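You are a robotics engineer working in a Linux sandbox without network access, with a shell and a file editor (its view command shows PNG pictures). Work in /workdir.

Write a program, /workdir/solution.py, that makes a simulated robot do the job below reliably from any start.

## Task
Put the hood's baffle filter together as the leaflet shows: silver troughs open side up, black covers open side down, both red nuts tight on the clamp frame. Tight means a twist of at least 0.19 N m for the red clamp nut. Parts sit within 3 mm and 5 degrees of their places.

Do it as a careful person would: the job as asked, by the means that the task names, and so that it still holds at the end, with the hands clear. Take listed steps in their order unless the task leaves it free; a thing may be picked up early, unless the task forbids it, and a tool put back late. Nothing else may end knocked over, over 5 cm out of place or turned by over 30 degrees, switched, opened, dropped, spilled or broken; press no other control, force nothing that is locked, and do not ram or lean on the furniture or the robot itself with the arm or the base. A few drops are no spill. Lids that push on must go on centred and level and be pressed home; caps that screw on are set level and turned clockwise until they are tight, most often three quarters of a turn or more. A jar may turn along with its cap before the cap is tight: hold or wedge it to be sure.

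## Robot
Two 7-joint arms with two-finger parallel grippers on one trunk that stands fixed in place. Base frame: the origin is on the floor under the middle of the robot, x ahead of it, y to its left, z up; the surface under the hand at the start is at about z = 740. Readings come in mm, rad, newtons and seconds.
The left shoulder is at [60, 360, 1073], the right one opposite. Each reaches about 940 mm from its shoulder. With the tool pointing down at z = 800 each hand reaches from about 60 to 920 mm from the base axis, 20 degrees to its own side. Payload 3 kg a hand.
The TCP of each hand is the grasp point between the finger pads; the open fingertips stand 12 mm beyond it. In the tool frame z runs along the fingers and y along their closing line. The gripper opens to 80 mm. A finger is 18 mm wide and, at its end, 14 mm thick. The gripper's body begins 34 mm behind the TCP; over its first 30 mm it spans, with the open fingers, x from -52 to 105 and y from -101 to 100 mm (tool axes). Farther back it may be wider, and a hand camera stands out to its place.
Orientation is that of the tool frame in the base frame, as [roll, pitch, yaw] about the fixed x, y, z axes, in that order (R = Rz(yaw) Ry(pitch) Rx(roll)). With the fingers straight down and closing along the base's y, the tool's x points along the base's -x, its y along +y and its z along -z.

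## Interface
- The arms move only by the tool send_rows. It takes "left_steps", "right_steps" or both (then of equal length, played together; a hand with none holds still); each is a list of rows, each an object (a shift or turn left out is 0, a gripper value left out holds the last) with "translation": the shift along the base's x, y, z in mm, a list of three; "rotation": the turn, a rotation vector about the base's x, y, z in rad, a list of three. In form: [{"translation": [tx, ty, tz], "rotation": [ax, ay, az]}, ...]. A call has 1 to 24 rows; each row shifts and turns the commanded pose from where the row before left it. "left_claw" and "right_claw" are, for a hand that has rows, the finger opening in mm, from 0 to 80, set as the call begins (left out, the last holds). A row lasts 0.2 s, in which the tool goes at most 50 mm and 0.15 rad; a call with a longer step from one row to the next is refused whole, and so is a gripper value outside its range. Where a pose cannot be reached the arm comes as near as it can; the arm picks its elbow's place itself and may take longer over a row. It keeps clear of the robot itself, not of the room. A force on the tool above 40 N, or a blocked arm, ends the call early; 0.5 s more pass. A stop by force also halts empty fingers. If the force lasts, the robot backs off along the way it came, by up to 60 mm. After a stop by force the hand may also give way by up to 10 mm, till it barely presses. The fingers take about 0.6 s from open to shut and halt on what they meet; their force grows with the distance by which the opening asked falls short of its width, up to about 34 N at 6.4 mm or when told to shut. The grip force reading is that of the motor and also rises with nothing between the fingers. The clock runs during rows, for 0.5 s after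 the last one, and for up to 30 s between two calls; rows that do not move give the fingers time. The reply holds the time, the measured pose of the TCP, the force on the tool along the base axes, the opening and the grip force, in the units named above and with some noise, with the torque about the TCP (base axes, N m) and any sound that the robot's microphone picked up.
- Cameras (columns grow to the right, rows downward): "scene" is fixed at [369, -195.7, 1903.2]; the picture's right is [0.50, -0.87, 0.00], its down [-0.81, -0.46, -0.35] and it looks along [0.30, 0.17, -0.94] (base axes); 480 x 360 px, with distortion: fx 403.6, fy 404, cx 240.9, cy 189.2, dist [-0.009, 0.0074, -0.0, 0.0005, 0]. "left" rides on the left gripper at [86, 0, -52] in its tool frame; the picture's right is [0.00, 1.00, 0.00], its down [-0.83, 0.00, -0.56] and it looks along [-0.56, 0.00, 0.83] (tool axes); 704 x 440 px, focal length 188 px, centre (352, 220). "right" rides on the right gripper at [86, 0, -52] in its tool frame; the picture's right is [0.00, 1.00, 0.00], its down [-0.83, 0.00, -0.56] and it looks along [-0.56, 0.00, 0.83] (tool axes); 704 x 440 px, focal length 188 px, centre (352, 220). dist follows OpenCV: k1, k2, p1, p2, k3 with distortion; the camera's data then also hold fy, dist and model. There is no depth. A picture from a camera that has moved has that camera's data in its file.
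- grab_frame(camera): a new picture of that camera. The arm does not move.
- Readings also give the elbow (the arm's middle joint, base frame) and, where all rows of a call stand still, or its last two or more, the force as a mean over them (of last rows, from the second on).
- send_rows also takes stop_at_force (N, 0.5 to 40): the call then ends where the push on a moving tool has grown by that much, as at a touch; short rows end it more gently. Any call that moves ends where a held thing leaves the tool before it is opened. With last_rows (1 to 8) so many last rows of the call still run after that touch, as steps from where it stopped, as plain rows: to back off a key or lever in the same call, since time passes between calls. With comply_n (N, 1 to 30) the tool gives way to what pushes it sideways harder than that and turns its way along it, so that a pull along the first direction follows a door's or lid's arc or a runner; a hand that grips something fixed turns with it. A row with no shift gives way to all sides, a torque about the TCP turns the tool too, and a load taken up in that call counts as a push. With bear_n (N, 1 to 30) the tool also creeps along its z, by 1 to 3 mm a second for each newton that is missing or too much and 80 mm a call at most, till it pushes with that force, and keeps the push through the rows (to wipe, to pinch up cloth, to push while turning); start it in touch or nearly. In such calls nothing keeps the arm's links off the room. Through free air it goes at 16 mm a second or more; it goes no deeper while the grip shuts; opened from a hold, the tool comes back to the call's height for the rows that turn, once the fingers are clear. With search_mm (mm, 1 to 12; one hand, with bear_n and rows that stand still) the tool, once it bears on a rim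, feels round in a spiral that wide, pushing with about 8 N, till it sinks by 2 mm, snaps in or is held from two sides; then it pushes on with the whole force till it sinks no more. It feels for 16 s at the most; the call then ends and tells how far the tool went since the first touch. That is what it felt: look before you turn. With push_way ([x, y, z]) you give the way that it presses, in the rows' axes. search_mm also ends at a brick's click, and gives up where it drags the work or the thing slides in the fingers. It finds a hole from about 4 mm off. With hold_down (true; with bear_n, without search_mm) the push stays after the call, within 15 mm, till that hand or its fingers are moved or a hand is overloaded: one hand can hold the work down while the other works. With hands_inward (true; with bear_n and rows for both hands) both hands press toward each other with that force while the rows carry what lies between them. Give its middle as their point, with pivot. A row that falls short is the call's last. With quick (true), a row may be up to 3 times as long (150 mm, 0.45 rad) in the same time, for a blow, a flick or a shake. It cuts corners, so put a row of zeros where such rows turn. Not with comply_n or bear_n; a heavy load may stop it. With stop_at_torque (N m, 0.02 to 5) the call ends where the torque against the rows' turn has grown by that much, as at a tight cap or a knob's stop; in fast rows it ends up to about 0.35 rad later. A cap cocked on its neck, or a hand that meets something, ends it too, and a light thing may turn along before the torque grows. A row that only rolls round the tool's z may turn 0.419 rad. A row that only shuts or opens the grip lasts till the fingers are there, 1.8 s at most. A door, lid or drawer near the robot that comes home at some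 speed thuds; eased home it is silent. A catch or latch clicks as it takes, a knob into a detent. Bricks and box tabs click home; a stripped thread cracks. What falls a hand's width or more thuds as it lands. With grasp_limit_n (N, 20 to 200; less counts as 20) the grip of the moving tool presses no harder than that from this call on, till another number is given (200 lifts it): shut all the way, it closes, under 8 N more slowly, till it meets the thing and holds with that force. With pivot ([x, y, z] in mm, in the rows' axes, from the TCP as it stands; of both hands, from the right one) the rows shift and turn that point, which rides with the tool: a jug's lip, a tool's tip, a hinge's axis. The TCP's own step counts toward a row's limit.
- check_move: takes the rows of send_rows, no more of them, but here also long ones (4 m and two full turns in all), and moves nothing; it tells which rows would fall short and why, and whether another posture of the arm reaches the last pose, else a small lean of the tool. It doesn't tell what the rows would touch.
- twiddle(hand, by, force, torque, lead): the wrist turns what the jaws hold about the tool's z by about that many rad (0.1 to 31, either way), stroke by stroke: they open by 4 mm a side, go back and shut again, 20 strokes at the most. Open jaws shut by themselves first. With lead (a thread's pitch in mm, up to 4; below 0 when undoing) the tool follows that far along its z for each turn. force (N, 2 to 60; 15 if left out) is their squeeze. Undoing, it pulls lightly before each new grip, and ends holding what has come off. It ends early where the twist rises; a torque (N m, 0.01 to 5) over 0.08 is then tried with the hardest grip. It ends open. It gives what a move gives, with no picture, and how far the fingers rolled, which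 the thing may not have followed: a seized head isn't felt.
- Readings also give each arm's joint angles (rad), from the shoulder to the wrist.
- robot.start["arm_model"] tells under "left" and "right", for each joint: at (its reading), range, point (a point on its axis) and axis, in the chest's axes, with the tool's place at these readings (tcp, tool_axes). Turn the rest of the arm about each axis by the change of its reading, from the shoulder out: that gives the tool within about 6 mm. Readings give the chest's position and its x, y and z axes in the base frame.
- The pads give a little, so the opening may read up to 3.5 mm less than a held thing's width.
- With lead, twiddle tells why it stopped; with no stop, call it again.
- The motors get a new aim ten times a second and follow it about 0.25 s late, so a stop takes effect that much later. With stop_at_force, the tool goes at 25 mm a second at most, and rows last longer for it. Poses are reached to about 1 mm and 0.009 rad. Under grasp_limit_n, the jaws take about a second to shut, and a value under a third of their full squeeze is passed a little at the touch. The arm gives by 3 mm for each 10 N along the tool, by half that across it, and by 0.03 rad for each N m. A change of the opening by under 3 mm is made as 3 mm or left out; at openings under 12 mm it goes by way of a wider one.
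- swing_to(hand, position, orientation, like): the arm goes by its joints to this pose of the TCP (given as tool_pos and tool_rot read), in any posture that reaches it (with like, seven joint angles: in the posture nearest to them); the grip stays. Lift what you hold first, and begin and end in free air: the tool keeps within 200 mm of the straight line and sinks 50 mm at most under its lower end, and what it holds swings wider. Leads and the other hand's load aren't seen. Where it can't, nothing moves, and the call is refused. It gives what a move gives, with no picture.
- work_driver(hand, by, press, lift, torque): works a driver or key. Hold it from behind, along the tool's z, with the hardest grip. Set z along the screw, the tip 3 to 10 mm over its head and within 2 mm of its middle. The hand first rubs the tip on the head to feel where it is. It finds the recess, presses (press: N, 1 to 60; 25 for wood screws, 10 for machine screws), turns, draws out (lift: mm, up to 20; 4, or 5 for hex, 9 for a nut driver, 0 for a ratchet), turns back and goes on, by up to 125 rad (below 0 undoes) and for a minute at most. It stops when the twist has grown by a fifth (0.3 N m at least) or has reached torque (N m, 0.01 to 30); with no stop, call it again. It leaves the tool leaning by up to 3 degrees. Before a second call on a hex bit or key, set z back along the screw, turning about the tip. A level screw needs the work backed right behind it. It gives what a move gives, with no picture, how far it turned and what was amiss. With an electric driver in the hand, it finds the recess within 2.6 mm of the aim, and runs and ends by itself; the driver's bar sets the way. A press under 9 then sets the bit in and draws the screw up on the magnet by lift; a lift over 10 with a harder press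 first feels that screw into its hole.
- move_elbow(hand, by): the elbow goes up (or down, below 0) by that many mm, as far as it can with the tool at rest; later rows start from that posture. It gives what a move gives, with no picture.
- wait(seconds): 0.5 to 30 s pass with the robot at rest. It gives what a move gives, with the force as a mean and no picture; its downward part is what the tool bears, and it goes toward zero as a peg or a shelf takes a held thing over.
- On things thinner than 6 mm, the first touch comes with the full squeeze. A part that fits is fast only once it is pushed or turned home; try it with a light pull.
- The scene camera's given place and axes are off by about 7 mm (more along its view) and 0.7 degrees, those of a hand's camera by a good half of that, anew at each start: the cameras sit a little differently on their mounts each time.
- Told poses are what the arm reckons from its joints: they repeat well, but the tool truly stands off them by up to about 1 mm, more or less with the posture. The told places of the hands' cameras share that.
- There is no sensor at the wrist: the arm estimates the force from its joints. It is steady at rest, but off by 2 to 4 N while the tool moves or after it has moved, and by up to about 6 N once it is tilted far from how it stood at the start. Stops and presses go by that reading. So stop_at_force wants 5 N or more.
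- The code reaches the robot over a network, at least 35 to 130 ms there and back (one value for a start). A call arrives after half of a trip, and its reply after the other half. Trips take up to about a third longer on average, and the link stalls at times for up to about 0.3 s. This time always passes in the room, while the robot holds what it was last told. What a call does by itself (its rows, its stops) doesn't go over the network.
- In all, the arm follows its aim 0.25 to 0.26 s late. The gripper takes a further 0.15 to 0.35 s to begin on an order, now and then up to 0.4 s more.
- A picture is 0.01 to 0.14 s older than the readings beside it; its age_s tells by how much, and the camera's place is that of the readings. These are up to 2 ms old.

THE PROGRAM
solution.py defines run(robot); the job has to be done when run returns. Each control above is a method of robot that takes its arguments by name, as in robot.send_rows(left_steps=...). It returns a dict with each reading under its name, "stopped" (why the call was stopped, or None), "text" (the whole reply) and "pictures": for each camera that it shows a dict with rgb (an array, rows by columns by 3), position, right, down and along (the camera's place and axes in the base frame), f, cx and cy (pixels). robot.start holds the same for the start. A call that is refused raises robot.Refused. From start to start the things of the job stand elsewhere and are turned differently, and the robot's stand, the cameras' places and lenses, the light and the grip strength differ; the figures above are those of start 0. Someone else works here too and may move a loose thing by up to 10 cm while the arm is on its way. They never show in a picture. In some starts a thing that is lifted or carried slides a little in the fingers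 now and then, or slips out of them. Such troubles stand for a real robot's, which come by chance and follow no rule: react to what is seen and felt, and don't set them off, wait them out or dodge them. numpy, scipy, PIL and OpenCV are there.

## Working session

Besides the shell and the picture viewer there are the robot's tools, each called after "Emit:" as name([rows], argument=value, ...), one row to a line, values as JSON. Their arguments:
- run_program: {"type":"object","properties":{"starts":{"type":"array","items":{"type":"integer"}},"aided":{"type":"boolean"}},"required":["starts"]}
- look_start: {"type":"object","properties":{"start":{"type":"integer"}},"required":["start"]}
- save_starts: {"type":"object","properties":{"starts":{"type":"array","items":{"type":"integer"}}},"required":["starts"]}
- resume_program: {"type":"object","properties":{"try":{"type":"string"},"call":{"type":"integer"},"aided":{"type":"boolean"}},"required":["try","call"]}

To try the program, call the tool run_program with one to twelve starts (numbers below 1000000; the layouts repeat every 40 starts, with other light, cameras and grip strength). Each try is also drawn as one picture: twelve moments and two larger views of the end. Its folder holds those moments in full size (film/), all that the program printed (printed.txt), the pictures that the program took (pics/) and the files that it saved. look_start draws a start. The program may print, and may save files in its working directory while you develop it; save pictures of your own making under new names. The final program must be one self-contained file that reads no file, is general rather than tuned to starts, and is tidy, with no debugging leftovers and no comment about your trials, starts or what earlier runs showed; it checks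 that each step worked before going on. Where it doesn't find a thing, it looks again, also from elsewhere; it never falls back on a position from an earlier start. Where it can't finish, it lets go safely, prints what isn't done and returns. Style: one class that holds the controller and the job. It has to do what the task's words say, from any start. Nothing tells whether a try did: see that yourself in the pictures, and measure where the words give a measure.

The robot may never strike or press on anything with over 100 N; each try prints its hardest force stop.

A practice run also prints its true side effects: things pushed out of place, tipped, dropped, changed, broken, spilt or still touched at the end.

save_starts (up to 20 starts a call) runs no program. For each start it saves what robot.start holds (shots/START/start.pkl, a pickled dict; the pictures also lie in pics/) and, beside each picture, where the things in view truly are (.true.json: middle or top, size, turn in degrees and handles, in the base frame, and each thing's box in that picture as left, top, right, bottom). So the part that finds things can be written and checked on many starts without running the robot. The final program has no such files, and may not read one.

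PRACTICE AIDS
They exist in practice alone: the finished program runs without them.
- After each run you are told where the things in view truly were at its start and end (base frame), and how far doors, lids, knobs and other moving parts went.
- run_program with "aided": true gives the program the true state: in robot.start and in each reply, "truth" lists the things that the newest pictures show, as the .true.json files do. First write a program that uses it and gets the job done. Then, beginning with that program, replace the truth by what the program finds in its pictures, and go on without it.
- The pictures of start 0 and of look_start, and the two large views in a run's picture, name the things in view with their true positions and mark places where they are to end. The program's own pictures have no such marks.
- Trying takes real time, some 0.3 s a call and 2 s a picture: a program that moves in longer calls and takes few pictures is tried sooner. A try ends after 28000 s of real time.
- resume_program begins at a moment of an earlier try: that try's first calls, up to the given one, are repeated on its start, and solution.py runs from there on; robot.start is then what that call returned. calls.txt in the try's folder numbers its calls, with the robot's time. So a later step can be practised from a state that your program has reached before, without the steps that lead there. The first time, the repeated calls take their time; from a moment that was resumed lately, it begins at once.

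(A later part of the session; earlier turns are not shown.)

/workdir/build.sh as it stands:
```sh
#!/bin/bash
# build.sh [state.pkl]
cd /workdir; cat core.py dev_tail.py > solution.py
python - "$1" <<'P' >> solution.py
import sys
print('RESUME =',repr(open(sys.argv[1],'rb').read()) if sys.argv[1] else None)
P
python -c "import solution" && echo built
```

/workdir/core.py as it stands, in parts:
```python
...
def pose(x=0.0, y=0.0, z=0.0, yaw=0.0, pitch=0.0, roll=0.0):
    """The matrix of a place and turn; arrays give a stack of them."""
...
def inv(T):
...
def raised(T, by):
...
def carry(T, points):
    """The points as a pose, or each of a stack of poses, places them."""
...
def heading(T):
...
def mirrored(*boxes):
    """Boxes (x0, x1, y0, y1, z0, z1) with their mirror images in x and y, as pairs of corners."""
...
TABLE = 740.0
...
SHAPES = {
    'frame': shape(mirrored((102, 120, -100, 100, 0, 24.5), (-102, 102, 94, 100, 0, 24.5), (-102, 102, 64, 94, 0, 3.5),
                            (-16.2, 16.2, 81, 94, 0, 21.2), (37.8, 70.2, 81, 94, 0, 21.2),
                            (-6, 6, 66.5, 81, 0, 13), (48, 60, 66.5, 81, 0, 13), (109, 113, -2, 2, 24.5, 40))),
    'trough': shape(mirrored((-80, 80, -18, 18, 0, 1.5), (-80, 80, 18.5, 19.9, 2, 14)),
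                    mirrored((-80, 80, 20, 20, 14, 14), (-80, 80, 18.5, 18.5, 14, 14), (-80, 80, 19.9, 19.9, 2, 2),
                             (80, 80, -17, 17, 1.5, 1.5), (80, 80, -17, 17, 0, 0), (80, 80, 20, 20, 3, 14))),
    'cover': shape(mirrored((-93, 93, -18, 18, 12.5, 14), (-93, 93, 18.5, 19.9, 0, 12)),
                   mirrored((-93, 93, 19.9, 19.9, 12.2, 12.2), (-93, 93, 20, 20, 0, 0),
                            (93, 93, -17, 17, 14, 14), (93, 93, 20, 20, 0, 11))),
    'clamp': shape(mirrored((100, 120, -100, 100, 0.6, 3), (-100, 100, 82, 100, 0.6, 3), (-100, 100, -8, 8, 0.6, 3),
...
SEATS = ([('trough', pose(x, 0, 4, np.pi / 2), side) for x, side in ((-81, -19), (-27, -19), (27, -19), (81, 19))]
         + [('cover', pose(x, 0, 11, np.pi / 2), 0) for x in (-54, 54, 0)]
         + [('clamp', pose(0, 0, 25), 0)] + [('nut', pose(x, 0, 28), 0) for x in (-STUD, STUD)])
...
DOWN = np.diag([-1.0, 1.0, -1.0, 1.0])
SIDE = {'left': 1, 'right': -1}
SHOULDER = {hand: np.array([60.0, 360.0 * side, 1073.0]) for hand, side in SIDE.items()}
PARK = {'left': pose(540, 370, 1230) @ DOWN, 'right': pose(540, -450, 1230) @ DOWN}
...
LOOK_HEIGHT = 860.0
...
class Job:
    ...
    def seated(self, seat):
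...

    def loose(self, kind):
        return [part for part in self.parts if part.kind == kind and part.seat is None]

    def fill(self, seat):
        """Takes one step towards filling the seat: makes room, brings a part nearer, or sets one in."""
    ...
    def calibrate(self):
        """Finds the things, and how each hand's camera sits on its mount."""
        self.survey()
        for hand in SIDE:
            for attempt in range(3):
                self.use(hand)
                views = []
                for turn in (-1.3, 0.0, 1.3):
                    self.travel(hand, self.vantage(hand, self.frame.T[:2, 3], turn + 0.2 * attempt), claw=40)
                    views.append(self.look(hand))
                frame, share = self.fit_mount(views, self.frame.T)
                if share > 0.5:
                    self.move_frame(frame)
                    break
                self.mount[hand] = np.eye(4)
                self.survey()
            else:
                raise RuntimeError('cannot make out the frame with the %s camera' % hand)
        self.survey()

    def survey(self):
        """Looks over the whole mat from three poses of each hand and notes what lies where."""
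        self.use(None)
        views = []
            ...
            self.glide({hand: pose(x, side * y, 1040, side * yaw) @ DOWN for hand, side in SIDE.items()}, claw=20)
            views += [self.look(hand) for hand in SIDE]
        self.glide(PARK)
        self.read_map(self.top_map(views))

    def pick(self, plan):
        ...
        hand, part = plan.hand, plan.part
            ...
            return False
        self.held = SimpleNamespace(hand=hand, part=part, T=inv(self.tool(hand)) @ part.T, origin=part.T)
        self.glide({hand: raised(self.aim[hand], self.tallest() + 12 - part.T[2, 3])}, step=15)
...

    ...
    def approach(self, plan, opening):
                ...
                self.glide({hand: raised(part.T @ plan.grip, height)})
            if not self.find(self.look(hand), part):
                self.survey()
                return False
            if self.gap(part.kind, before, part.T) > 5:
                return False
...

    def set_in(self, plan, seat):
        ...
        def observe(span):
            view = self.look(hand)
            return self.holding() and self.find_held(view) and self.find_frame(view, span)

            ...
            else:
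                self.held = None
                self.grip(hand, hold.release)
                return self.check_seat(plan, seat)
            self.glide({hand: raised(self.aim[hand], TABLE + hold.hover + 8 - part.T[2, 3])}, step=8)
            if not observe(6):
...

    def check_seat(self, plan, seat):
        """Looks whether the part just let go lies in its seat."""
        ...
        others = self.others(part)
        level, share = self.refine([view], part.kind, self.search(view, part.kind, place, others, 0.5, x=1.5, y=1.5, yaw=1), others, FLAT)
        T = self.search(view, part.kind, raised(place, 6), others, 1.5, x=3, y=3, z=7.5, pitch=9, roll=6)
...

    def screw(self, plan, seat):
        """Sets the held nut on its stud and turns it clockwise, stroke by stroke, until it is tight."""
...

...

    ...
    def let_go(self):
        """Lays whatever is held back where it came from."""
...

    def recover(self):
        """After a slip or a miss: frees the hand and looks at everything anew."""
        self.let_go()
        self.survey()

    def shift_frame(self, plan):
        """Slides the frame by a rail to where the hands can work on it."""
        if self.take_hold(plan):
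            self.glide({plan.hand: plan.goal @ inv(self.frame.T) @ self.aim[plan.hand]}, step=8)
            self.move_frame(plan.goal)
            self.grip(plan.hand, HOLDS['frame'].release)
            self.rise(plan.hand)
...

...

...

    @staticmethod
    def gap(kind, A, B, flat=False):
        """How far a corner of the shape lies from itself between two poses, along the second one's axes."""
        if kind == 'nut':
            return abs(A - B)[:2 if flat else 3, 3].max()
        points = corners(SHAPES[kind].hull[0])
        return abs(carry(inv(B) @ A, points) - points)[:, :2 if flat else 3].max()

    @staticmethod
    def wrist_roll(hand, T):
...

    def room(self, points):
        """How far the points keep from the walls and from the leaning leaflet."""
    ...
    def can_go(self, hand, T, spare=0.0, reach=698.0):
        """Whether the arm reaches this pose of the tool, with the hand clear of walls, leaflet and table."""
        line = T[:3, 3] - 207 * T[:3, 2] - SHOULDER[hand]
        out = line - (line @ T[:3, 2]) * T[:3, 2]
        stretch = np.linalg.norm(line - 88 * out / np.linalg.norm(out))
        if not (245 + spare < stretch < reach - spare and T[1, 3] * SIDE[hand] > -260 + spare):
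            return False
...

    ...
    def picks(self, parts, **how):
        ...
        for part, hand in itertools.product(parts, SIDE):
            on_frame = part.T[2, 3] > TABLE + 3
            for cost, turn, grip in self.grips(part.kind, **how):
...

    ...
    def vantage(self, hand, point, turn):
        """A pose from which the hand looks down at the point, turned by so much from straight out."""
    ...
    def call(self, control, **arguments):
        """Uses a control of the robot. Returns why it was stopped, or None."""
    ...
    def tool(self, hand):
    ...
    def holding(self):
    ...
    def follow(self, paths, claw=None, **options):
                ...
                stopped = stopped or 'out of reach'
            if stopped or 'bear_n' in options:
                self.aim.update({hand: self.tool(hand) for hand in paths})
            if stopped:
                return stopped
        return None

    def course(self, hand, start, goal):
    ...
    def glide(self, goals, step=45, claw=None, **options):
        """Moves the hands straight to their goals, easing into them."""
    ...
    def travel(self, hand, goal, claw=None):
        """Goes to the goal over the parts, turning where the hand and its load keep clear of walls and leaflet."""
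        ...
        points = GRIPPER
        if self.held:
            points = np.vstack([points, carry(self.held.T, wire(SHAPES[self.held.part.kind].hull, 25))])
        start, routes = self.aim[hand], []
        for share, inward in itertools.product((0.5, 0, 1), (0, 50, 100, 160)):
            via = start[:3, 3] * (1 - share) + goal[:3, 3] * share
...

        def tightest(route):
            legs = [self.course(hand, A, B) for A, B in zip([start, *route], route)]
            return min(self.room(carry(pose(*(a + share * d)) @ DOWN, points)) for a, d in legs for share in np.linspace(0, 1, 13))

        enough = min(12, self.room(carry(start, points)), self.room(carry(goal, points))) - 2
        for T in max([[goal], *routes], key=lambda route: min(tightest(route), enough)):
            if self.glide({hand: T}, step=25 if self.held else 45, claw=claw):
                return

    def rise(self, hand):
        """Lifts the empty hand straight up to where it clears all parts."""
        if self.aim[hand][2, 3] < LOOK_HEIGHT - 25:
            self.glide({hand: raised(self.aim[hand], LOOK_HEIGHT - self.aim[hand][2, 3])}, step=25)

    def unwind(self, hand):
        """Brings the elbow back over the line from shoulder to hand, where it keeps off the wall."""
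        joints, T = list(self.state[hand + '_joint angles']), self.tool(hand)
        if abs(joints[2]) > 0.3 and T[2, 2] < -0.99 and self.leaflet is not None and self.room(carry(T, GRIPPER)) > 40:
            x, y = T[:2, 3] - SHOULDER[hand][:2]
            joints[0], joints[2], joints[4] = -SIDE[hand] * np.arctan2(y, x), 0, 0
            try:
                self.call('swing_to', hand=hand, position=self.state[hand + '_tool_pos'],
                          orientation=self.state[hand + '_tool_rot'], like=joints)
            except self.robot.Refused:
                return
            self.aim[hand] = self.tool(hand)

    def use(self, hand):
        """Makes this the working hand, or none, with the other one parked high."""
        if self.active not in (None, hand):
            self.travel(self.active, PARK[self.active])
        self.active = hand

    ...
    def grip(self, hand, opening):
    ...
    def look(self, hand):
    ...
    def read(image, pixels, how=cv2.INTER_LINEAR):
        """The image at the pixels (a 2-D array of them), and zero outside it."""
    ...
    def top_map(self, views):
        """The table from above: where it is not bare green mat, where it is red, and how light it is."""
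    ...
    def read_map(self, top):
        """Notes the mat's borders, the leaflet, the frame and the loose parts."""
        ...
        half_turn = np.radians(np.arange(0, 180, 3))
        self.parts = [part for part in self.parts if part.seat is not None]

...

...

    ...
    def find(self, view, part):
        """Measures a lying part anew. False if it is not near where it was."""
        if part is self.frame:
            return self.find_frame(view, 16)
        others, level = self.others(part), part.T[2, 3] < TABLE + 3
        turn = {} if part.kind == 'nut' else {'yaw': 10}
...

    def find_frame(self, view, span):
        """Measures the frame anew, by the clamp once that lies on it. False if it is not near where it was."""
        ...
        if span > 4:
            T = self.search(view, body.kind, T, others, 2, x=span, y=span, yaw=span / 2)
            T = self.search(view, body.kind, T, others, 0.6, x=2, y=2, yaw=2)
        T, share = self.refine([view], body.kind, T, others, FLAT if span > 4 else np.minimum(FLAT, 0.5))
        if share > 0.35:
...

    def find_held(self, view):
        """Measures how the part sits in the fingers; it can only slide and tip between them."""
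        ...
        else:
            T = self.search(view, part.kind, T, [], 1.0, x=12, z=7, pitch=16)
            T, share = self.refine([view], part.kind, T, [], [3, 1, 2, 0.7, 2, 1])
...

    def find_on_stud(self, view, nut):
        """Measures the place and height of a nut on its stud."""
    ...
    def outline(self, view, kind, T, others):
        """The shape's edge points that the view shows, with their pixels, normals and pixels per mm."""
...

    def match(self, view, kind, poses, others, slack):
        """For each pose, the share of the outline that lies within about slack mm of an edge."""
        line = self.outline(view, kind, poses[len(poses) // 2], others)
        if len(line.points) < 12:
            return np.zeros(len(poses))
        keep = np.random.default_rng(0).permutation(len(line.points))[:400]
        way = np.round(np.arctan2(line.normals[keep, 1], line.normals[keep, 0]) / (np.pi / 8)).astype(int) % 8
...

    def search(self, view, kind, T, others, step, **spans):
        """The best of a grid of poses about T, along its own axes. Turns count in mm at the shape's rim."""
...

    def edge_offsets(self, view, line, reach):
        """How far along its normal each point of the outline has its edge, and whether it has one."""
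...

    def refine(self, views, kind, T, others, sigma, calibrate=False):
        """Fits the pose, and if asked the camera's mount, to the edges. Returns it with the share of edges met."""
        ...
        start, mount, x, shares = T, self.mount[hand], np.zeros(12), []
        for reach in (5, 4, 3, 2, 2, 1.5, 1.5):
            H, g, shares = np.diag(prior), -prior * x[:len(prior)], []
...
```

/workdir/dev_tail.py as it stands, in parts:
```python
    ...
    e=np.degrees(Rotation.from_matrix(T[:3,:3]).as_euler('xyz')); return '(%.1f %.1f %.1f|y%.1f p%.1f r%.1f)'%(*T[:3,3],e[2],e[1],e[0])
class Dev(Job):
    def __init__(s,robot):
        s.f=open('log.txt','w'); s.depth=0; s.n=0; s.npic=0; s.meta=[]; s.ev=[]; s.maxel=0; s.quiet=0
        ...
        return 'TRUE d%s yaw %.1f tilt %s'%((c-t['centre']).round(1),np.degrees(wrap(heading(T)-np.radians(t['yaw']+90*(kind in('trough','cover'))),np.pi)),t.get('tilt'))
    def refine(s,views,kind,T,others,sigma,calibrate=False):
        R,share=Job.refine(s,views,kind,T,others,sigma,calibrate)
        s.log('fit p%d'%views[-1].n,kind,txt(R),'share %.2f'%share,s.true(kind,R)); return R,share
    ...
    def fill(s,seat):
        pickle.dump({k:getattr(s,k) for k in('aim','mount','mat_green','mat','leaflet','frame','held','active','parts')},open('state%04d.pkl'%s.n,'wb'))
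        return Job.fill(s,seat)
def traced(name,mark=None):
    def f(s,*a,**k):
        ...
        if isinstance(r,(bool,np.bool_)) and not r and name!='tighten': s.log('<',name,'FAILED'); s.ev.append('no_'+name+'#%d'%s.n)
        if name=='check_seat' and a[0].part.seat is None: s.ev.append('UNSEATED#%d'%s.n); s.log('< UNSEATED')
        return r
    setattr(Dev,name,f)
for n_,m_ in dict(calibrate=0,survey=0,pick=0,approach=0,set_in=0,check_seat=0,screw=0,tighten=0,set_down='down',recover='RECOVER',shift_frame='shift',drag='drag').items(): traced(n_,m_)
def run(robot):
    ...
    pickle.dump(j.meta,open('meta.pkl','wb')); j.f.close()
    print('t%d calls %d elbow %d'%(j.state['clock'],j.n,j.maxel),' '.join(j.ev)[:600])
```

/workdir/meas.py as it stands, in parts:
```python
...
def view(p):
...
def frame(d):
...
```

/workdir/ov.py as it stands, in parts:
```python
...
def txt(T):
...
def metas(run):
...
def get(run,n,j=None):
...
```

View /workdir/v/a.png

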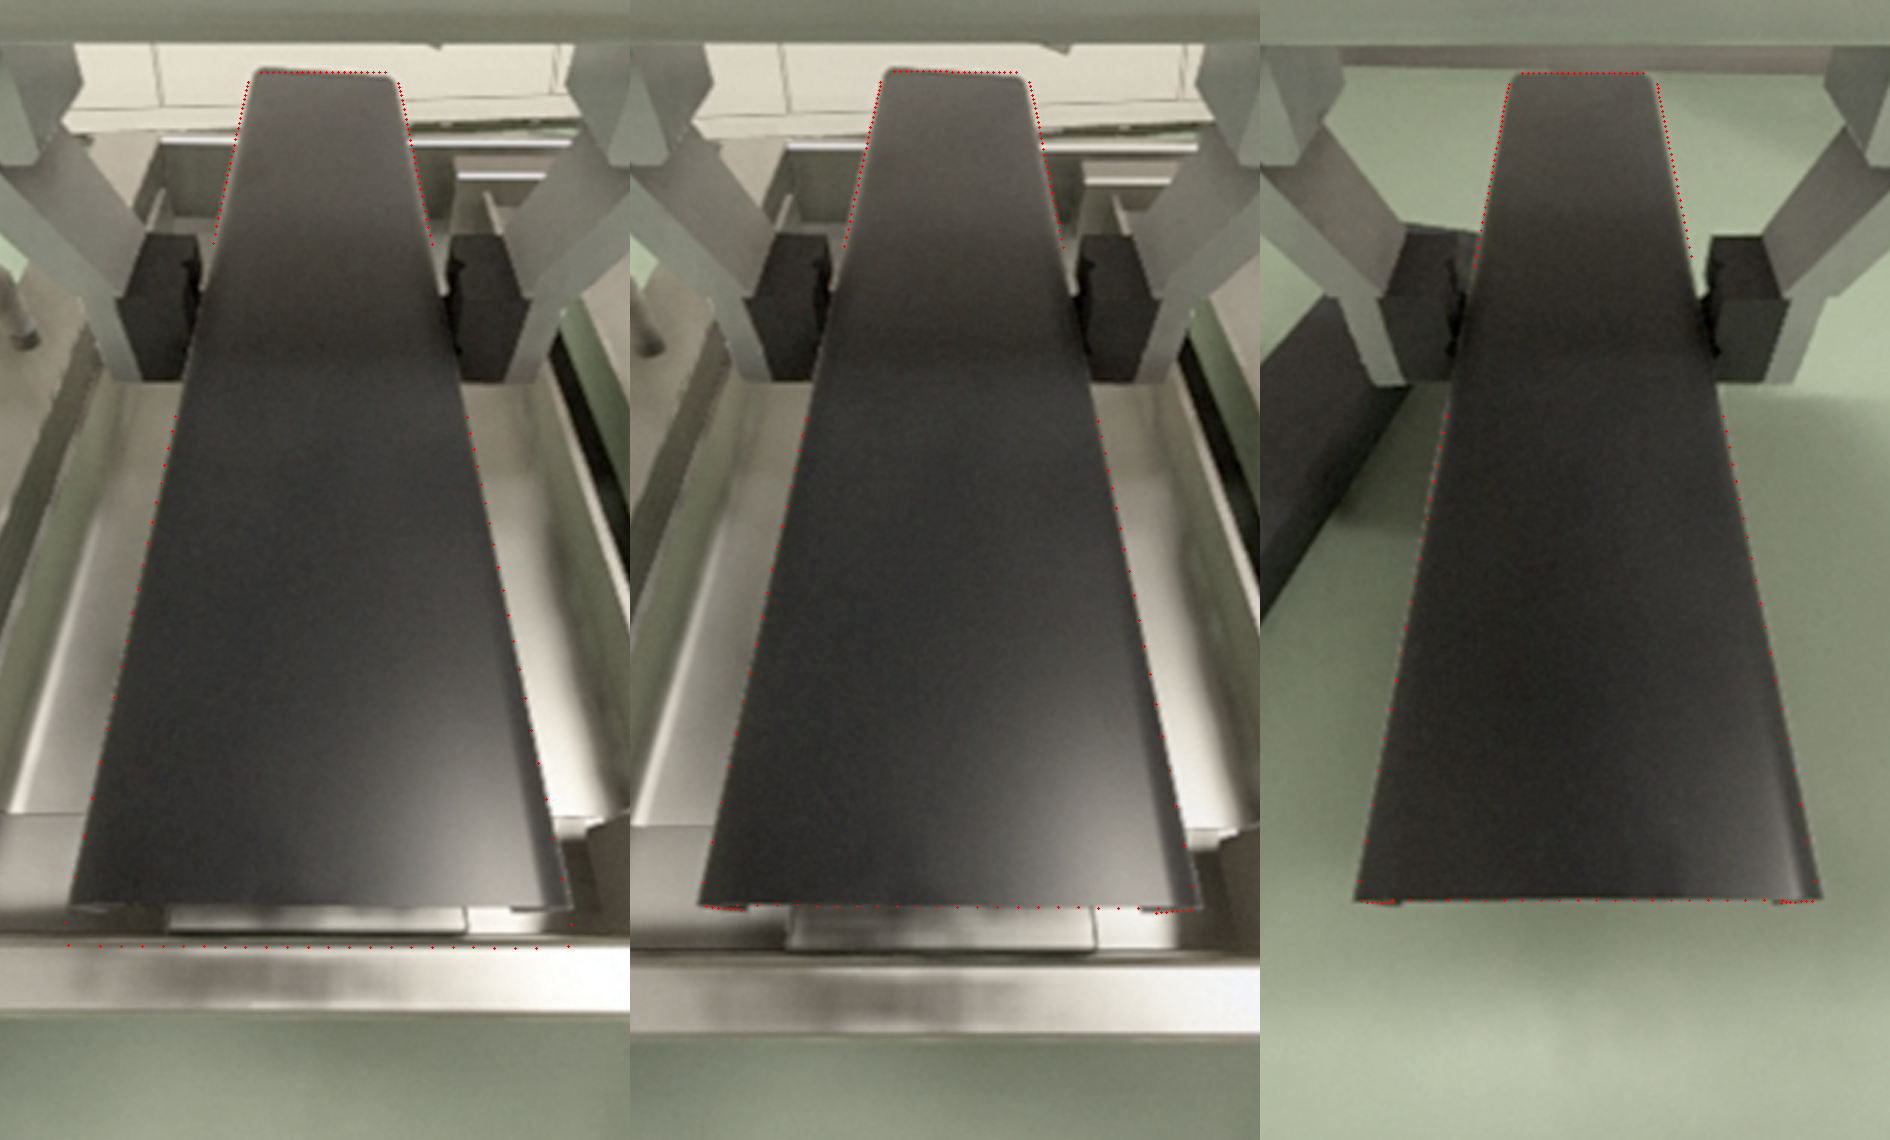

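```bash
cd /workdir && python - <<'E'
s=open('core.py').read()
def rep(a,b,n=1):
    global s
    assert s.count(a)>=1,a
    s=s.replace(a,b)
def cut(a,b,new):
    global s
    i=s.index(a); k=s.index(b,i); s=s[:i]+new+s[k:]

# calibrate / survey
rep('''                views = []
                for turn in (-1.3, 0.0, 1.3):
                    self.travel(hand, self.vantage(hand, self.frame.T[:2, 3], turn + 0.2 * attempt), claw=40)
                    views.append(self.look(hand))
''','''                views = self.look_around(hand, self.frame.T, np.array([-1.3, 0, 1.3]) + 0.15 * attempt)
''')
rep('''            views += [self.look(hand) for hand in SIDE]
        self.glide(PARK)
        self.read_map(self.top_map(views))
''','''            for hand in SIDE:
                self.unwind(hand)
                views.append(self.look(hand))
        self.glide(PARK)
        self.read_map(self.top_map(views))

    def look_around(self, hand, T, turns):
        """Views of a place with the hand turned by these angles from straight out."""
        views = []
        for turn in turns:
            self.travel(hand, self.vantage(hand, T[:2, 3], turn), claw=80)
            views.append(self.look(hand))
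        return views
''')
rep('''            if not self.find(self.look(hand), part):
                self.survey()
                return False
''','''            if not self.find(self.look(hand), part):
                self.survey() if self.on_mat(part) else self.locate(hand, part)
                return False
''')
rep('''                self.held = None
                self.grip(hand, hold.release)
                return self.check_seat(plan, seat)
''','''                self.held = None
                self.grip(hand, hold.release)
                return self.locate(hand, part)
''')
cut("    def check_seat(","    def screw(",'''    def locate(self, hand, part):
        """Looks whether a part that was let go or lost lies in a seat, and else where it has come to rest."""
        self.rise(hand)
        views = self.look_around(hand, part.T, (-0.8, 0.8))
        self.find_frame(views, 16)
        if self.find_seated(views, part):
            return
        views += self.look_around(hand, part.T, (1.5, 0, -1.5))
        if not self.find_fallen(views, part):
            self.parts.remove(part)
            self.survey()

''')
cut("    def recover(","    def shift_frame(",'''    def recover(self):
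        """After a slip or a miss: frees the hand and finds out anew where things lie."""
        held = self.held
        if self.holding():
            self.let_go()
            self.survey()
        else:
            self.held = None
            self.locate(held.hand, held.part)

''')
rep('''            if stopped or 'bear_n' in options:
''','''            if self.held:
                self.held.part.T = self.tool(self.held.hand) @ self.held.T
            if stopped or 'bear_n' in options:
''')
rep('''            if stopped:
                return stopped
        return None
''','''            if stopped:
                return stopped
        return None
''')
rep("            if self.held:\n                self.held.part.T = self.tool(self.held.hand) @ self.held.T\n","            if self.held and not self.held.lost:\n                self.held.part.T = self.tool(self.held.hand) @ self.held.T\n                self.held.lost = not self.holding()\n")
rep("origin=part.T)","origin=part.T, lost=False)")
rep("self.find_held(view) and self.find_frame(view, span)","self.find_held(view) and self.find_frame([view], span)")
rep("return self.find_frame(view, 16)","return self.find_frame([view], 16)")
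rep("    def find_frame(self, view, span):","    def find_frame(self, views, span):")
rep("self.search(view, body.kind,","self.search(views, body.kind,")
rep("self.refine([view], body.kind,","self.refine(views, body.kind,")
rep("self.search(view, ","self.search([view], ")
rep("others, level = self.others(part), part.T[2, 3] < TABLE + 3","others, level = self.others(part), self.on_mat(part)")
rep("on_frame = part.T[2, 3] > TABLE + 3","on_frame = not self.on_mat(part)")
rep('''    def loose(self, kind):''','''    @staticmethod
    def on_mat(part):
        return part.T[2, 3] == TABLE or (abs(part.T[2, 3] - TABLE) < 0.1 and part.T[2, 2] > 0.999)

    def loose(self, kind):''')
rep("part.T[2, 3] == TABLE or (abs(part.T[2, 3] - TABLE) < 0.1 and part.T[2, 2] > 0.999)","abs(part.T[2, 3] - TABLE) < 0.1")
rep("1.0, x=12, z=7, pitch=16)","1.0, 0.07, x=12, z=7, pitch=16)")
cut("    def search(","    def edge_offsets(",'''    def search(self, views, kind, T, others, step, gain=0.0, **spans):
        """The best of a grid of poses about T, along its own axes, if it beats T by the gain.

        Turns count in mm at the shape's rim.
        """
        x, y, _ = SHAPES[kind].size
        levers = {'yaw': x, 'pitch': x, 'roll': y}
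        axes = [np.arange(-int(span / step), int(span / step) + 1) * step / levers.get(name, 1) for name, span in spans.items()]
        poses = T @ pose(**dict(zip(spans, (axis.ravel() for axis in np.meshgrid(*axes)))))
        scores = np.mean([self.match(view, kind, T, poses, others, 0.7 * step) for view in views], axis=0)
        scores[len(scores) // 2] += gain
        return poses[scores.argmax()]

''')
rep('''    def match(self, view, kind, poses, others, slack):
        """For each pose, the share of the outline that lies within about slack mm of an edge."""
        line = self.outline(view, kind, poses[len(poses) // 2], others)''','''    def match(self, view, kind, T, poses, others, slack, count=400):
        """For each pose near T, the share of the outline that lies within about slack mm of an edge."""
        line = self.outline(view, kind, T, others)''')
rep("permutation(len(line.points))[:400]","permutation(len(line.points))[:count]")
rep('''    def find_on_stud(''','''    def find_seated(self, views, part):
        """Notes the part as seated if the views show it level in an open seat near where it was last."""
        others = self.others(part)
        for seat, (kind, place, _) in enumerate(SEATS):
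            place = self.frame.T @ place
            if kind == part.kind != 'nut' and not self.seated(seat) and np.linalg.norm((place - part.T)[:2, 3]) < 45:
                T = self.search(views, kind, place, others, 0.5, x=1.5, y=1.5, yaw=1)
                T, share = self.refine(views, kind, T, others, [1, 1, 1, 0.5, 1, 1])
                if share > 0.5 and self.gap(kind, T, place) < 2.6:
                    part.T, part.seat = pose(*T[:2, 3], place[2, 3], heading(T)), seat
                    return True
        return False

    def find_fallen(self, views, part):
        return False

    def find_on_stud(''')
# unwinding
cut("    def unwind(","    def use(",'''    def unwind(self, hand):
        """Brings the elbow back over the line from shoulder to hand, where it keeps off the wall."""
        joints, T = self.state[hand + '_joint angles'], self.tool(hand)
        if abs(joints[2]) > 0.25 and T[2, 2] < -0.99 and not self.held:
            x, y, z = self.wrist(hand, T)
            stretch = min(np.linalg.norm([x, y, z]), 715)
            shoulder = np.arctan2(np.hypot(x, y), z) - np.arccos((stretch ** 2 - 47620) / (653.2 * stretch)) - 0.255
            elbow = np.arccos((stretch ** 2 - 260960) / 256580) + 0.467
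            like = [-SIDE[hand] * np.arctan2(y, x), shoulder, 0, elbow, 0, np.pi - shoulder - elbow, self.wrist_roll(hand, T)]
            try:
                self.call('swing_to', hand=hand, position=self.state[hand + '_tool_pos'],
                          orientation=self.state[hand + '_tool_rot'], like=[float(angle) for angle in like])
            except self.robot.Refused:
                return
            self.aim[hand] = self.tool(hand)

''')
rep('''        line = T[:3, 3] - 207 * T[:3, 2] - SHOULDER[hand]
        out = line - (line @ T[:3, 2]) * T[:3, 2]
        stretch = np.linalg.norm(line - 88 * out / np.linalg.norm(out))
''','''        stretch = np.linalg.norm(self.wrist(hand, T))
''')
rep('''    @staticmethod
    def wrist_roll(''','''    @staticmethod
    def wrist(hand, T):
        """The way from the shoulder to the middle of the wrist at this pose of the tool."""
        line = T[:3, 3] - 207 * T[:3, 2] - SHOULDER[hand]
        out = line - (line @ T[:3, 2]) * T[:3, 2]
        return line - 88 * out / np.linalg.norm(out)

    @staticmethod
    def wrist_roll(''')
rep('''            return min(self.room(carry(pose(*(a + share * d)) @ DOWN, points)) for a, d in legs for share in np.linspace(0, 1, 13))
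''','''            elbow = [self.mat.left - 200 - max(a[1], a[1] + d[1]) for a, d in legs if abs(d[3]) > 0.6]
            return min(elbow + [self.room(carry(pose(*(a + share * d)) @ DOWN, points))
                                for a, d in legs for share in np.linspace(0, 1, 13)])
''')
rep('''            if self.glide({hand: T}, step=25 if self.held else 45, claw=claw):
                return
''','''            if self.glide({hand: T}, step=25 if self.held else 45, claw=claw):
                return
            if T is not goal:
                self.unwind(hand)
''')
rep("(0, 50, 100, 160)):","(0, 50, 100, 160, 240)):")
rep('''        if self.aim[hand][2, 3] < LOOK_HEIGHT - 25:
            self.glide({hand: raised(self.aim[hand], LOOK_HEIGHT - self.aim[hand][2, 3])}, step=25)''','''        if self.aim[hand][2, 3] < LOOK_HEIGHT - 25:
            self.glide({hand: raised(self.aim[hand], LOOK_HEIGHT - self.aim[hand][2, 3])}, step=15)''')
rep("self.parts = [part for part in self.parts if part.seat is not None]","self.parts = [part for part in self.parts if part.seat is not None or not self.on_mat(part)]")
rep("mirrored((-93, 93, 19.9, 19.9, 12.2, 12.2), (-93, 93, 20, 20, 0, 0),","mirrored((-93, 93, 19.7, 19.7, 12.2, 12.2), (-93, 93, 19.8, 19.8, 0, 0),")
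rep("(-93, 93, 18.5, 19.9, 0, 12))","(-93, 93, 18.5, 19.7, 0, 12))")
rep("(93, 93, 20, 20, 0, 11))),","(93, 93, 19.8, 19.8, 0, 11))),")
rep("before, part.T) > 5:","before, part.T) > 9:")
open('core.py','w').write(s)

s=open('dev_tail.py').read()
rep("check_seat=0,","locate=0,")
rep("if name=='check_seat' and a[0].part.seat is None:","if name=='locate' and a[1].seat is None:")
rep("        return Job.fill(s,seat)","        if sum(e.startswith(('RECOVER','UNSEATED','leant','other_arm')) for e in s.ev)>=LIMIT: raise RuntimeError('dev limit')\n        return Job.fill(s,seat)")
rep("class Dev(Job):","LIMIT=4\nclass Dev(Job):")
rep("' '.join(j.ev)[:600]","' '.join(j.ev)[:300]")
open('dev_tail.py','w').write(s)
E
python - <<'E'
import os,sys; os.chdir('/workdir'); sys.path.insert(0,'.')
from ov import *
# held-cover stability
M=metas('021_start0'); prev=None
for n in (155,157,161,163,177,179,185,191,193,196,204,206,220,222,227,231,235,239,241,243,245,251,255,257,260,266,268):
    j,v,m=get('021_start0',n)
    if n in(155,177,220): H=m['held'][1]
    j.held=SimpleNamespace(hand='left',part=j.parts[0],T=H); j.parts[0].kind='cover'
    j.find_held(v); H=j.held.T; print(n,txt(DOWN@H),end='; ')
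E
```

```text
155 (14.2 -0.2 -16.6|y0.3 p-0.3 r0.1); 157 (14.2 0.1 -16.6|y0.1 p-0.4 r0.1); 161 (14.3 -0.1 -16.4|y0.1 p-0.1 r0.1); 163 (14.4 -0.2 -16.6|y0.3 p-0.1 r0.1); 177 (13.5 0.1 -14.9|y-0.2 p0.6 r-0.0); 179 (13.3 0.2 -14.7|y-0.2 p0.6 r0.0); 185 (12.9 -0.1 -14.6|y-0.2 p0.6 r0.1); 191 (13.3 -0.1 -14.6|y-0.2 p0.6 r0.1); 193 (13.4 -0.1 -14.7|y-0.3 p0.7 r0.1); 196 (13.6 -0.1 -14.6|y-0.3 p0.8 r0.1); 204 (13.5 0.2 -14.4|y-0.4 p0.7 r0.2); 206 (12.5 0.0 -14.8|y-0.3 p1.2 r0.2); 220 (11.6 0.2 -13.3|y-0.2 p0.2 r0.0); 222 (13.4 0.7 -13.5|y-0.1 p0.5 r0.0); 227 (13.5 0.6 -13.6|y0.0 p0.5 r0.0); 231 (13.2 0.7 -13.6|y0.0 p0.6 r0.1); 235 (13.1 0.7 -13.5|y0.0 p0.5 r0.1); 239 (13.2 0.8 -13.4|y-0.2 p0.5 r0.1); 241 (13.0 0.8 -13.6|y-0.0 p0.6 r0.1); 243 (12.9 0.3 -13.4|y-0.2 p0.5 r0.1); 245 (12.9 0.7 -13.2|y-0.1 p0.7 r0.1); 251 (12.8 0.5 -13.6|y-0.1 p0.7 r0.1); 255 (13.2 0.7 -13.4|y-0.1 p0.7 r0.1); 257 (13.1 0.7 -13.5|y-0.2 p0.7 r0.1); 260 (13.5 0.6 -13.4|y-0.1 p0.7 r0.1); 266 (11.6 0.6 -13.3|y-0.0 p0.6 r0.1); 268 (12.1 0.6 -13.4|y-0.2 p0.6 r0.1); 
```

```bash
cd /workdir && cat > ed.py <<'E'
class Ed:
    def __init__(s,f): s.f=f; s.s=open(f).read()
    def rep(s,a,b):
        assert a in s.s,a
        s.s=s.s.replace(a,b)
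    def cut(s,a,b,new):
        i=s.s.index(a); k=s.s.index(b,i); s.s=s.s[:i]+new+s.s[k:]
    def save(s): open(s.f,'w').write(s.s)
E
python - <<'E'
from ed import Ed
e=Ed('core.py')
e.cut("    def find_held(","    def find_seated(",'''    def find_held(self, view, steady=False):
        """Measures how the part sits in the fingers; it can only slide and tip between them.

        Close over the frame, whose edges can pass for the part's, steady takes only a clear change as one.
        """
        part = self.held.part
        T = view.tool @ self.held.T
        if part.kind == 'nut':
            found = self.search([view], 'nut', pose(*T[:3, 3], heading(view.tool)), [], 0.7, x=6, z=6)
            found, share = self.refine([view], 'nut', found, [], [2, 1, 2, 0.01, 0.01, 0.01])
            T[:3, 3] = found[:3, 3]
        else:
            found = self.search([view], part.kind, T, [], 1.0, 0.07 * steady, x=12, z=7, pitch=16)
            reach = 2 if steady and np.allclose(found, T) else 5
            T, share = self.refine([view], part.kind, found, [], [3, 1, 2, 0.7, 2, 1], reach)
        if share > 0.35:
            self.held.T, part.T = inv(view.tool) @ T, T
        return share > 0.35

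''')
e.rep("def refine(self, views, kind, T, others, sigma, calibrate=False):","def refine(self, views, kind, T, others, sigma, widest=5, calibrate=False):")
e.rep("for reach in (5, 4, 3, 2, 2, 1.5, 1.5):","for reach in np.minimum(widest, (5, 4, 3, 2, 2, 1.5, 1.5)):")
e.rep("self.find_held(view) and self.find_frame([view], span)","self.find_held(view, steady=span < 8) and self.find_frame([view], span)")
e.save()
e=Ed('dev_tail.py')
e.rep("sigma,calibrate=False):","sigma,*a,**k):"); e.rep("others,sigma,calibrate)","others,sigma,*a,**k)")
e.save()
E
./build.sh
```

```text
built
```

Emit:
run_program(starts=[0,2,3,10,26,30], aided=true)

```text
start 0: the program ran to its end; ended at 112 s after 59 calls; force stops 0; side effects: none; picture: runs/022_start0/film.png
truly, at the start (base frame, mm): filter frame middle [686.0, 39.0, 760.0], turned 84.0 degrees; silver trough middle [508.0, 270.0, 747.0], turned 36.0 degrees; silver trough middle [485.0, 55.0, 747.0], turned 36.0 degrees; silver trough middle [660.0, 270.0, 747.0], turned 22.0 degrees; silver trough middle [790.0, 275.0, 747.0], turned 1.0 degrees; black cover middle [753.0, 438.0, 747.0], turned -87.0 degrees; black cover middle [777.0, 518.0, 747.0], turned 78.0 degrees; black cover middle [438.0, -274.0, 747.0], turned 150.0 degrees; clamp frame middle [734.0, -244.0, 756.0], turned -90.0 degrees; red clamp nut middle [541.0, -271.0, 747.0], turned -146.0 degrees; red clamp nut middle [715.0, -474.0, 747.0], turned 133.0 degrees
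truly, at the end (base frame, mm): filter frame middle [686.0, 39.0, 760.0], turned 84.0 degrees; silver trough middle [508.0, 270.0, 747.0], turned 36.0 degrees; silver trough middle [484.0, 56.0, 747.0], turned 36.0 degrees; silver trough middle [660.0, 270.0, 747.0], turned 22.0 degrees; silver trough middle [790.0, 275.0, 747.0], turned 1.0 degrees; black cover middle [753.0, 438.0, 747.0], turned -87.0 degrees; black cover middle [777.0, 518.0, 747.0], turned 78.0 degrees; black cover middle [438.0, -274.0, 747.0], turned 150.0 degrees; clamp frame middle [734.0, -244.0, 756.0], turned -90.0 degrees; red clamp nut middle [541.0, -271.0, 747.0], turned -146.0 degrees; red clamp nut middle [715.0, -474.0, 747.0], turned 133.0 degrees
cover
    self.locate(held.hand, held.part)
    ~~~~~~~~~~~^^^^^^^^^^^^^^^^^^^^^^
  File "solution.py", line 1272, in f
    try: r=getattr(Job,name)(s,*a,**k)
           ~~~~~~~~~~~~~~~~~^^^^^^^^^^
  File "solution.py", line 381, in locate
    self.parts.remove(part)
    ~~~~~~~~~~~~~~~~~^^^^^^
ValueError: The truth value of an array with more than one element is ambiguous. Use a.any() or a.all()

t111 calls 59 elbow 398 left_the#46 RECOVER#46

start 2: the program ran to its end; ended at 434 s after 290 calls; force stops 0; side effects: none; picture: runs/022_start2/film.png
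truly, at the start (base frame, mm): filter frame middle [549.0, 77.0, 760.0], turned 6.0 degrees; silver trough middle [549.0, 368.0, 747.0], turned -153.0 degrees; silver trough middle [779.0, 349.0, 747.0], turned 19.0 degrees; silver trough middle [756.0, 98.0, 747.0], turned 5.0 degrees; silver trough middle [899.0, 344.0, 747.0], turned 0.0 degrees; black cover middle [717.0, 624.0, 747.0], turned 68.0 degrees; black cover middle [704.0, 496.0, 747.0], turned -93.0 degrees; black cover middle [500.0, -120.0, 747.0], turned -78.0 degrees; clamp frame middle [784.0, -194.0, 756.0], turned -90.0 degrees; red clamp nut middle [640.0, -446.0, 747.0], turned -84.0 degrees; red clamp nut middle [730.0, -410.0, 747.0], turned -66.0 degrees
truly, at the end (base frame, mm): filter frame middle [548.0, 78.0, 760.0], turned 6.0 degrees; silver trough middle [629.0, 86.0, 751.0], turned -174.0 degrees; silver trough middle [576.0, 80.0, 751.0], turned 6.0 degrees; silver trough middle [522.0, 75.0, 751.0], turned 6.0 degrees; silver trough middle [468.0, 70.0, 754.0], turned -174.0 degrees; black cover middle [717.0, 624.0, 747.0], turned 68.0 degrees; black cover middle [704.0, 496.0, 747.0], turned -93.0 degrees; black cover middle [500.0, -120.0, 747.0], turned -78.0 degrees; clamp frame middle [784.0, -194.0, 756.0], turned -90.0 degrees; red clamp nut middle [640.0, -446.0, 747.0], turned -84.0 degrees; red clamp nut middle [730.0, -410.0, 747.0], turned -66.0 degrees
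, in set_in
    return self.locate(hand, part)
           ~~~~~~~~~~~^^^^^^^^^^^^
  File "solution.py", line 1272, in f
    try: r=getattr(Job,name)(s,*a,**k)
           ~~~~~~~~~~~~~~~~~^^^^^^^^^^
  File "solution.py", line 381, in locate
    self.parts.remove(part)
    ~~~~~~~~~~~~~~~~~^^^^^^
ValueError: The truth value of an array with more than one element is ambiguous. Use a.any() or a.all()

t433 calls 290 elbow 404 no_approach#58 no_pick#58 RECOVER#147 down#148 drag#192 out_of_reach#203 out_of_reach#205 out_of_reach#207 out_of_reach#208 out_of_reach#209 out_of_reach#210 out_of_reach#211 out_of_reach#212

start 3: the program ran to its end; ended at 505 s after 350 calls; force stops 0; side effects: none; picture: runs/022_start3/film.png
truly, at the start (base frame, mm): filter frame middle [754.0, 149.0, 760.0], turned -169.0 degrees; silver trough middle [488.0, 293.0, 747.0], turned -85.0 degrees; silver trough middle [498.0, 74.0, 747.0], turned 33.0 degrees; silver trough middle [741.0, 372.0, 747.0], turned -38.0 degrees; silver trough middle [935.0, 470.0, 747.0], turned -72.0 degrees; black cover middle [469.0, 491.0, 747.0], turned 85.0 degrees; black cover middle [687.0, 573.0, 747.0], turned -78.0 degrees; black cover middle [510.0, -204.0, 747.0], turned -84.0 degrees; clamp frame middle [768.0, -129.0, 756.0], turned -90.0 degrees; red clamp nut middle [497.0, -115.0, 747.0], turned 126.0 degrees; red clamp nut middle [608.0, -317.0, 747.0], turned -114.0 degrees
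truly, at the end (base frame, mm): filter frame middle [697.0, 152.0, 760.0], turned -172.0 degrees; silver trough middle [776.0, 164.0, 751.0], turned -172.0 degrees; silver trough middle [724.0, 156.0, 751.0], turned 8.0 degrees; silver trough middle [671.0, 148.0, 751.0], turned -172.0 degrees; silver trough middle [617.0, 141.0, 751.0], turned -171.0 degrees; black cover middle [643.0, 145.0, 758.0], turned 8.0 degrees; black cover middle [750.0, 160.0, 758.0], turned -171.0 degrees; black cover middle [696.0, 151.0, 758.0], turned -172.0 degrees; clamp frame middle [768.0, -129.0, 756.0], turned -90.0 degrees; red clamp nut middle [497.0, -115.0, 747.0], turned 126.0 degrees; red clamp nut middle [608.0, -317.0, 747.0], turned -114.0 degrees; baffle filter leaflet middle [1019.0, 149.0, 873.0], turned -89.0 degrees
, in set_in
    return self.locate(hand, part)
           ~~~~~~~~~~~^^^^^^^^^^^^
  File "solution.py", line 1272, in f
    try: r=getattr(Job,name)(s,*a,**k)
           ~~~~~~~~~~~~~~~~~^^^^^^^^^^
  File "solution.py", line 381, in locate
    self.parts.remove(part)
    ~~~~~~~~~~~~~~~~~^^^^^^
ValueError: The truth value of an array with more than one element is ambiguous. Use a.any() or a.all()

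t504 calls 350 elbow 465 shift#39 RECOVER#205 down#206

start 10: the program ran to its end; ended at 158 s after 98 calls; force stops 0; side effects: none; picture: runs/022_start10/film.png
truly, at the start (base frame, mm): filter frame middle [630.0, 25.0, 760.0], turned 0.0 degrees; silver trough middle [469.0, 263.0, 747.0], turned 103.0 degrees; silver trough middle [608.0, 232.0, 747.0], turned 2.0 degrees; silver trough middle [714.0, 225.0, 747.0], turned -2.0 degrees; silver trough middle [782.0, 310.0, 747.0], turned 178.0 degrees; black cover middle [620.0, 362.0, 747.0], turned -98.0 degrees; black cover middle [718.0, 463.0, 747.0], turned 105.0 degrees; black cover middle [541.0, -410.0, 747.0], turned 4.0 degrees; clamp frame middle [790.0, -406.0, 756.0], turned -97.0 degrees; red clamp nut middle [636.0, -205.0, 747.0], turned 132.0 degrees; red clamp nut middle [734.0, -223.0, 747.0], turned 137.0 degrees
truly, at the end (base frame, mm): filter frame middle [630.0, 25.0, 760.0], turned 0.0 degrees; silver trough middle [711.0, 24.0, 751.0], turned 0.0 degrees; silver trough middle [648.0, 85.0, 765.0], turned 0.0 degrees; silver trough middle [714.0, 225.0, 747.0], turned -2.0 degrees; black cover middle [620.0, 362.0, 747.0], turned -98.0 degrees; black cover middle [718.0, 463.0, 747.0], turned 105.0 degrees; black cover middle [541.0, -410.0, 747.0], turned 4.0 degrees; clamp frame middle [790.0, -406.0, 756.0], turned -97.0 degrees; red clamp nut middle [636.0, -205.0, 747.0], turned 132.0 degrees; red clamp nut middle [734.0, -223.0, 747.0], turned 137.0 degrees; baffle filter leaflet middle [968.0, -14.0, 873.0], turned -90.0 degrees
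cover
    self.locate(held.hand, held.part)
    ~~~~~~~~~~~^^^^^^^^^^^^^^^^^^^^^^
  File "solution.py", line 1272, in f
    try: r=getattr(Job,name)(s,*a,**k)
           ~~~~~~~~~~~~~~~~~^^^^^^^^^^
  File "solution.py", line 381, in locate
    self.parts.remove(part)
    ~~~~~~~~~~~~~~~~~^^^^^^
ValueError: The truth value of an array with more than one element is ambiguous. Use a.any() or a.all()

t157 calls 98 elbow 375 left_the#85 RECOVER#85

start 26: the program ran to its end; ended at 715 s after 467 calls; force stops 0; side effects: none; picture: runs/022_start26/film.png
truly, at the start (base frame, mm): filter frame middle [526.0, 145.0, 760.0], turned 2.0 degrees; silver trough middle [526.0, 343.0, 747.0], turned 57.0 degrees; silver trough middle [674.0, 361.0, 747.0], turned -6.0 degrees; silver trough middle [747.0, 111.0, 747.0], turned -37.0 degrees; silver trough middle [843.0, 405.0, 747.0], turned -82.0 degrees; black cover middle [772.0, 511.0, 747.0], turned -97.0 degrees; black cover middle [548.0, 569.0, 747.0], turned -18.0 degrees; black cover middle [390.0, -214.0, 747.0], turned 171.0 degrees; clamp frame middle [854.0, -244.0, 756.0], turned 169.0 degrees; red clamp nut middle [682.0, -338.0, 747.0], turned 48.0 degrees; red clamp nut middle [512.0, 5.0, 747.0], turned -144.0 degrees; baffle filter leaflet middle [953.0, 140.0, 873.0], turned -90.0 degrees
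truly, at the end (base frame, mm): filter frame middle [526.0, 140.0, 760.0], turned 0.0 degrees; silver trough middle [607.0, 141.0, 751.0], turned 0.0 degrees; silver trough middle [553.0, 141.0, 751.0], turned -180.0 degrees; silver trough middle [499.0, 141.0, 751.0], turned 0.0 degrees; silver trough middle [445.0, 140.0, 751.0], turned -180.0 degrees; black cover middle [472.0, 140.0, 758.0], turned -179.0 degrees; black cover middle [526.0, 141.0, 758.0], turned -180.0 degrees; black cover middle [580.0, 141.0, 758.0], turned -180.0 degrees; clamp frame middle [526.0, 140.0, 781.0], turned -180.0 degrees; red clamp nut middle [415.0, 140.0, 776.0], turned 58.0 degrees; red clamp nut middle [637.0, 141.0, 776.0], turned -179.0 degrees
The baffle filter is together and both nuts are tight.
t715 calls 467 elbow 424 no_approach#197 no_pick#197

start 30: the program ran to its end; ended at 149 s after 84 calls; force stops 0; side effects: none; picture: runs/022_start30/film.png
truly, at the start (base frame, mm): filter frame middle [647.0, 124.0, 760.0], turned -176.0 degrees; silver trough middle [490.0, 392.0, 747.0], turned -51.0 degrees; silver trough middle [650.0, 344.0, 747.0], turned 4.0 degrees; silver trough middle [727.0, 375.0, 747.0], turned 6.0 degrees; silver trough middle [803.0, 378.0, 747.0], turned 3.0 degrees; black cover middle [663.0, 532.0, 747.0], turned 77.0 degrees; black cover middle [632.0, 676.0, 747.0], turned -101.0 degrees; black cover middle [458.0, -59.0, 747.0], turned -99.0 degrees; clamp frame middle [733.0, -160.0, 756.0], turned -92.0 degrees; red clamp nut middle [620.0, -358.0, 747.0], turned 29.0 degrees; red clamp nut middle [498.0, -149.0, 747.0], turned 41.0 degrees
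truly, at the end (base frame, mm): filter frame middle [619.0, 123.0, 760.0], turned -177.0 degrees; silver trough middle [526.0, 361.0, 747.0], turned -71.0 degrees; silver trough middle [650.0, 344.0, 747.0], turned 4.0 degrees; silver trough middle [727.0, 375.0, 747.0], turned 6.0 degrees; silver trough middle [803.0, 378.0, 747.0], turned 3.0 degrees; black cover middle [663.0, 532.0, 747.0], turned 77.0 degrees; black cover middle [458.0, -59.0, 747.0], turned -99.0 degrees; clamp frame middle [733.0, -160.0, 756.0], turned -92.0 degrees; red clamp nut middle [620.0, -358.0, 747.0], turned 29.0 degrees; red clamp nut middle [498.0, -149.0, 747.0], turned 41.0 degrees; baffle filter leaflet middle [942.0, 202.0, 873.0], turned -90.0 degrees
cover
    self.locate(held.hand, held.part)
    ~~~~~~~~~~~^^^^^^^^^^^^^^^^^^^^^^
  File "solution.py", line 1272, in f
    try: r=getattr(Job,name)(s,*a,**k)
           ~~~~~~~~~~~~~~~~~^^^^^^^^^^
  File "solution.py", line 381, in locate
    self.parts.remove(part)
    ~~~~~~~~~~~~~~~~~^^^^^^
ValueError: The truth value of an array with more than one element is ambiguous. Use a.any() or a.all()

t148 calls 84 elbow 386 shift#38 left_the#71 RECOVER#71
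```

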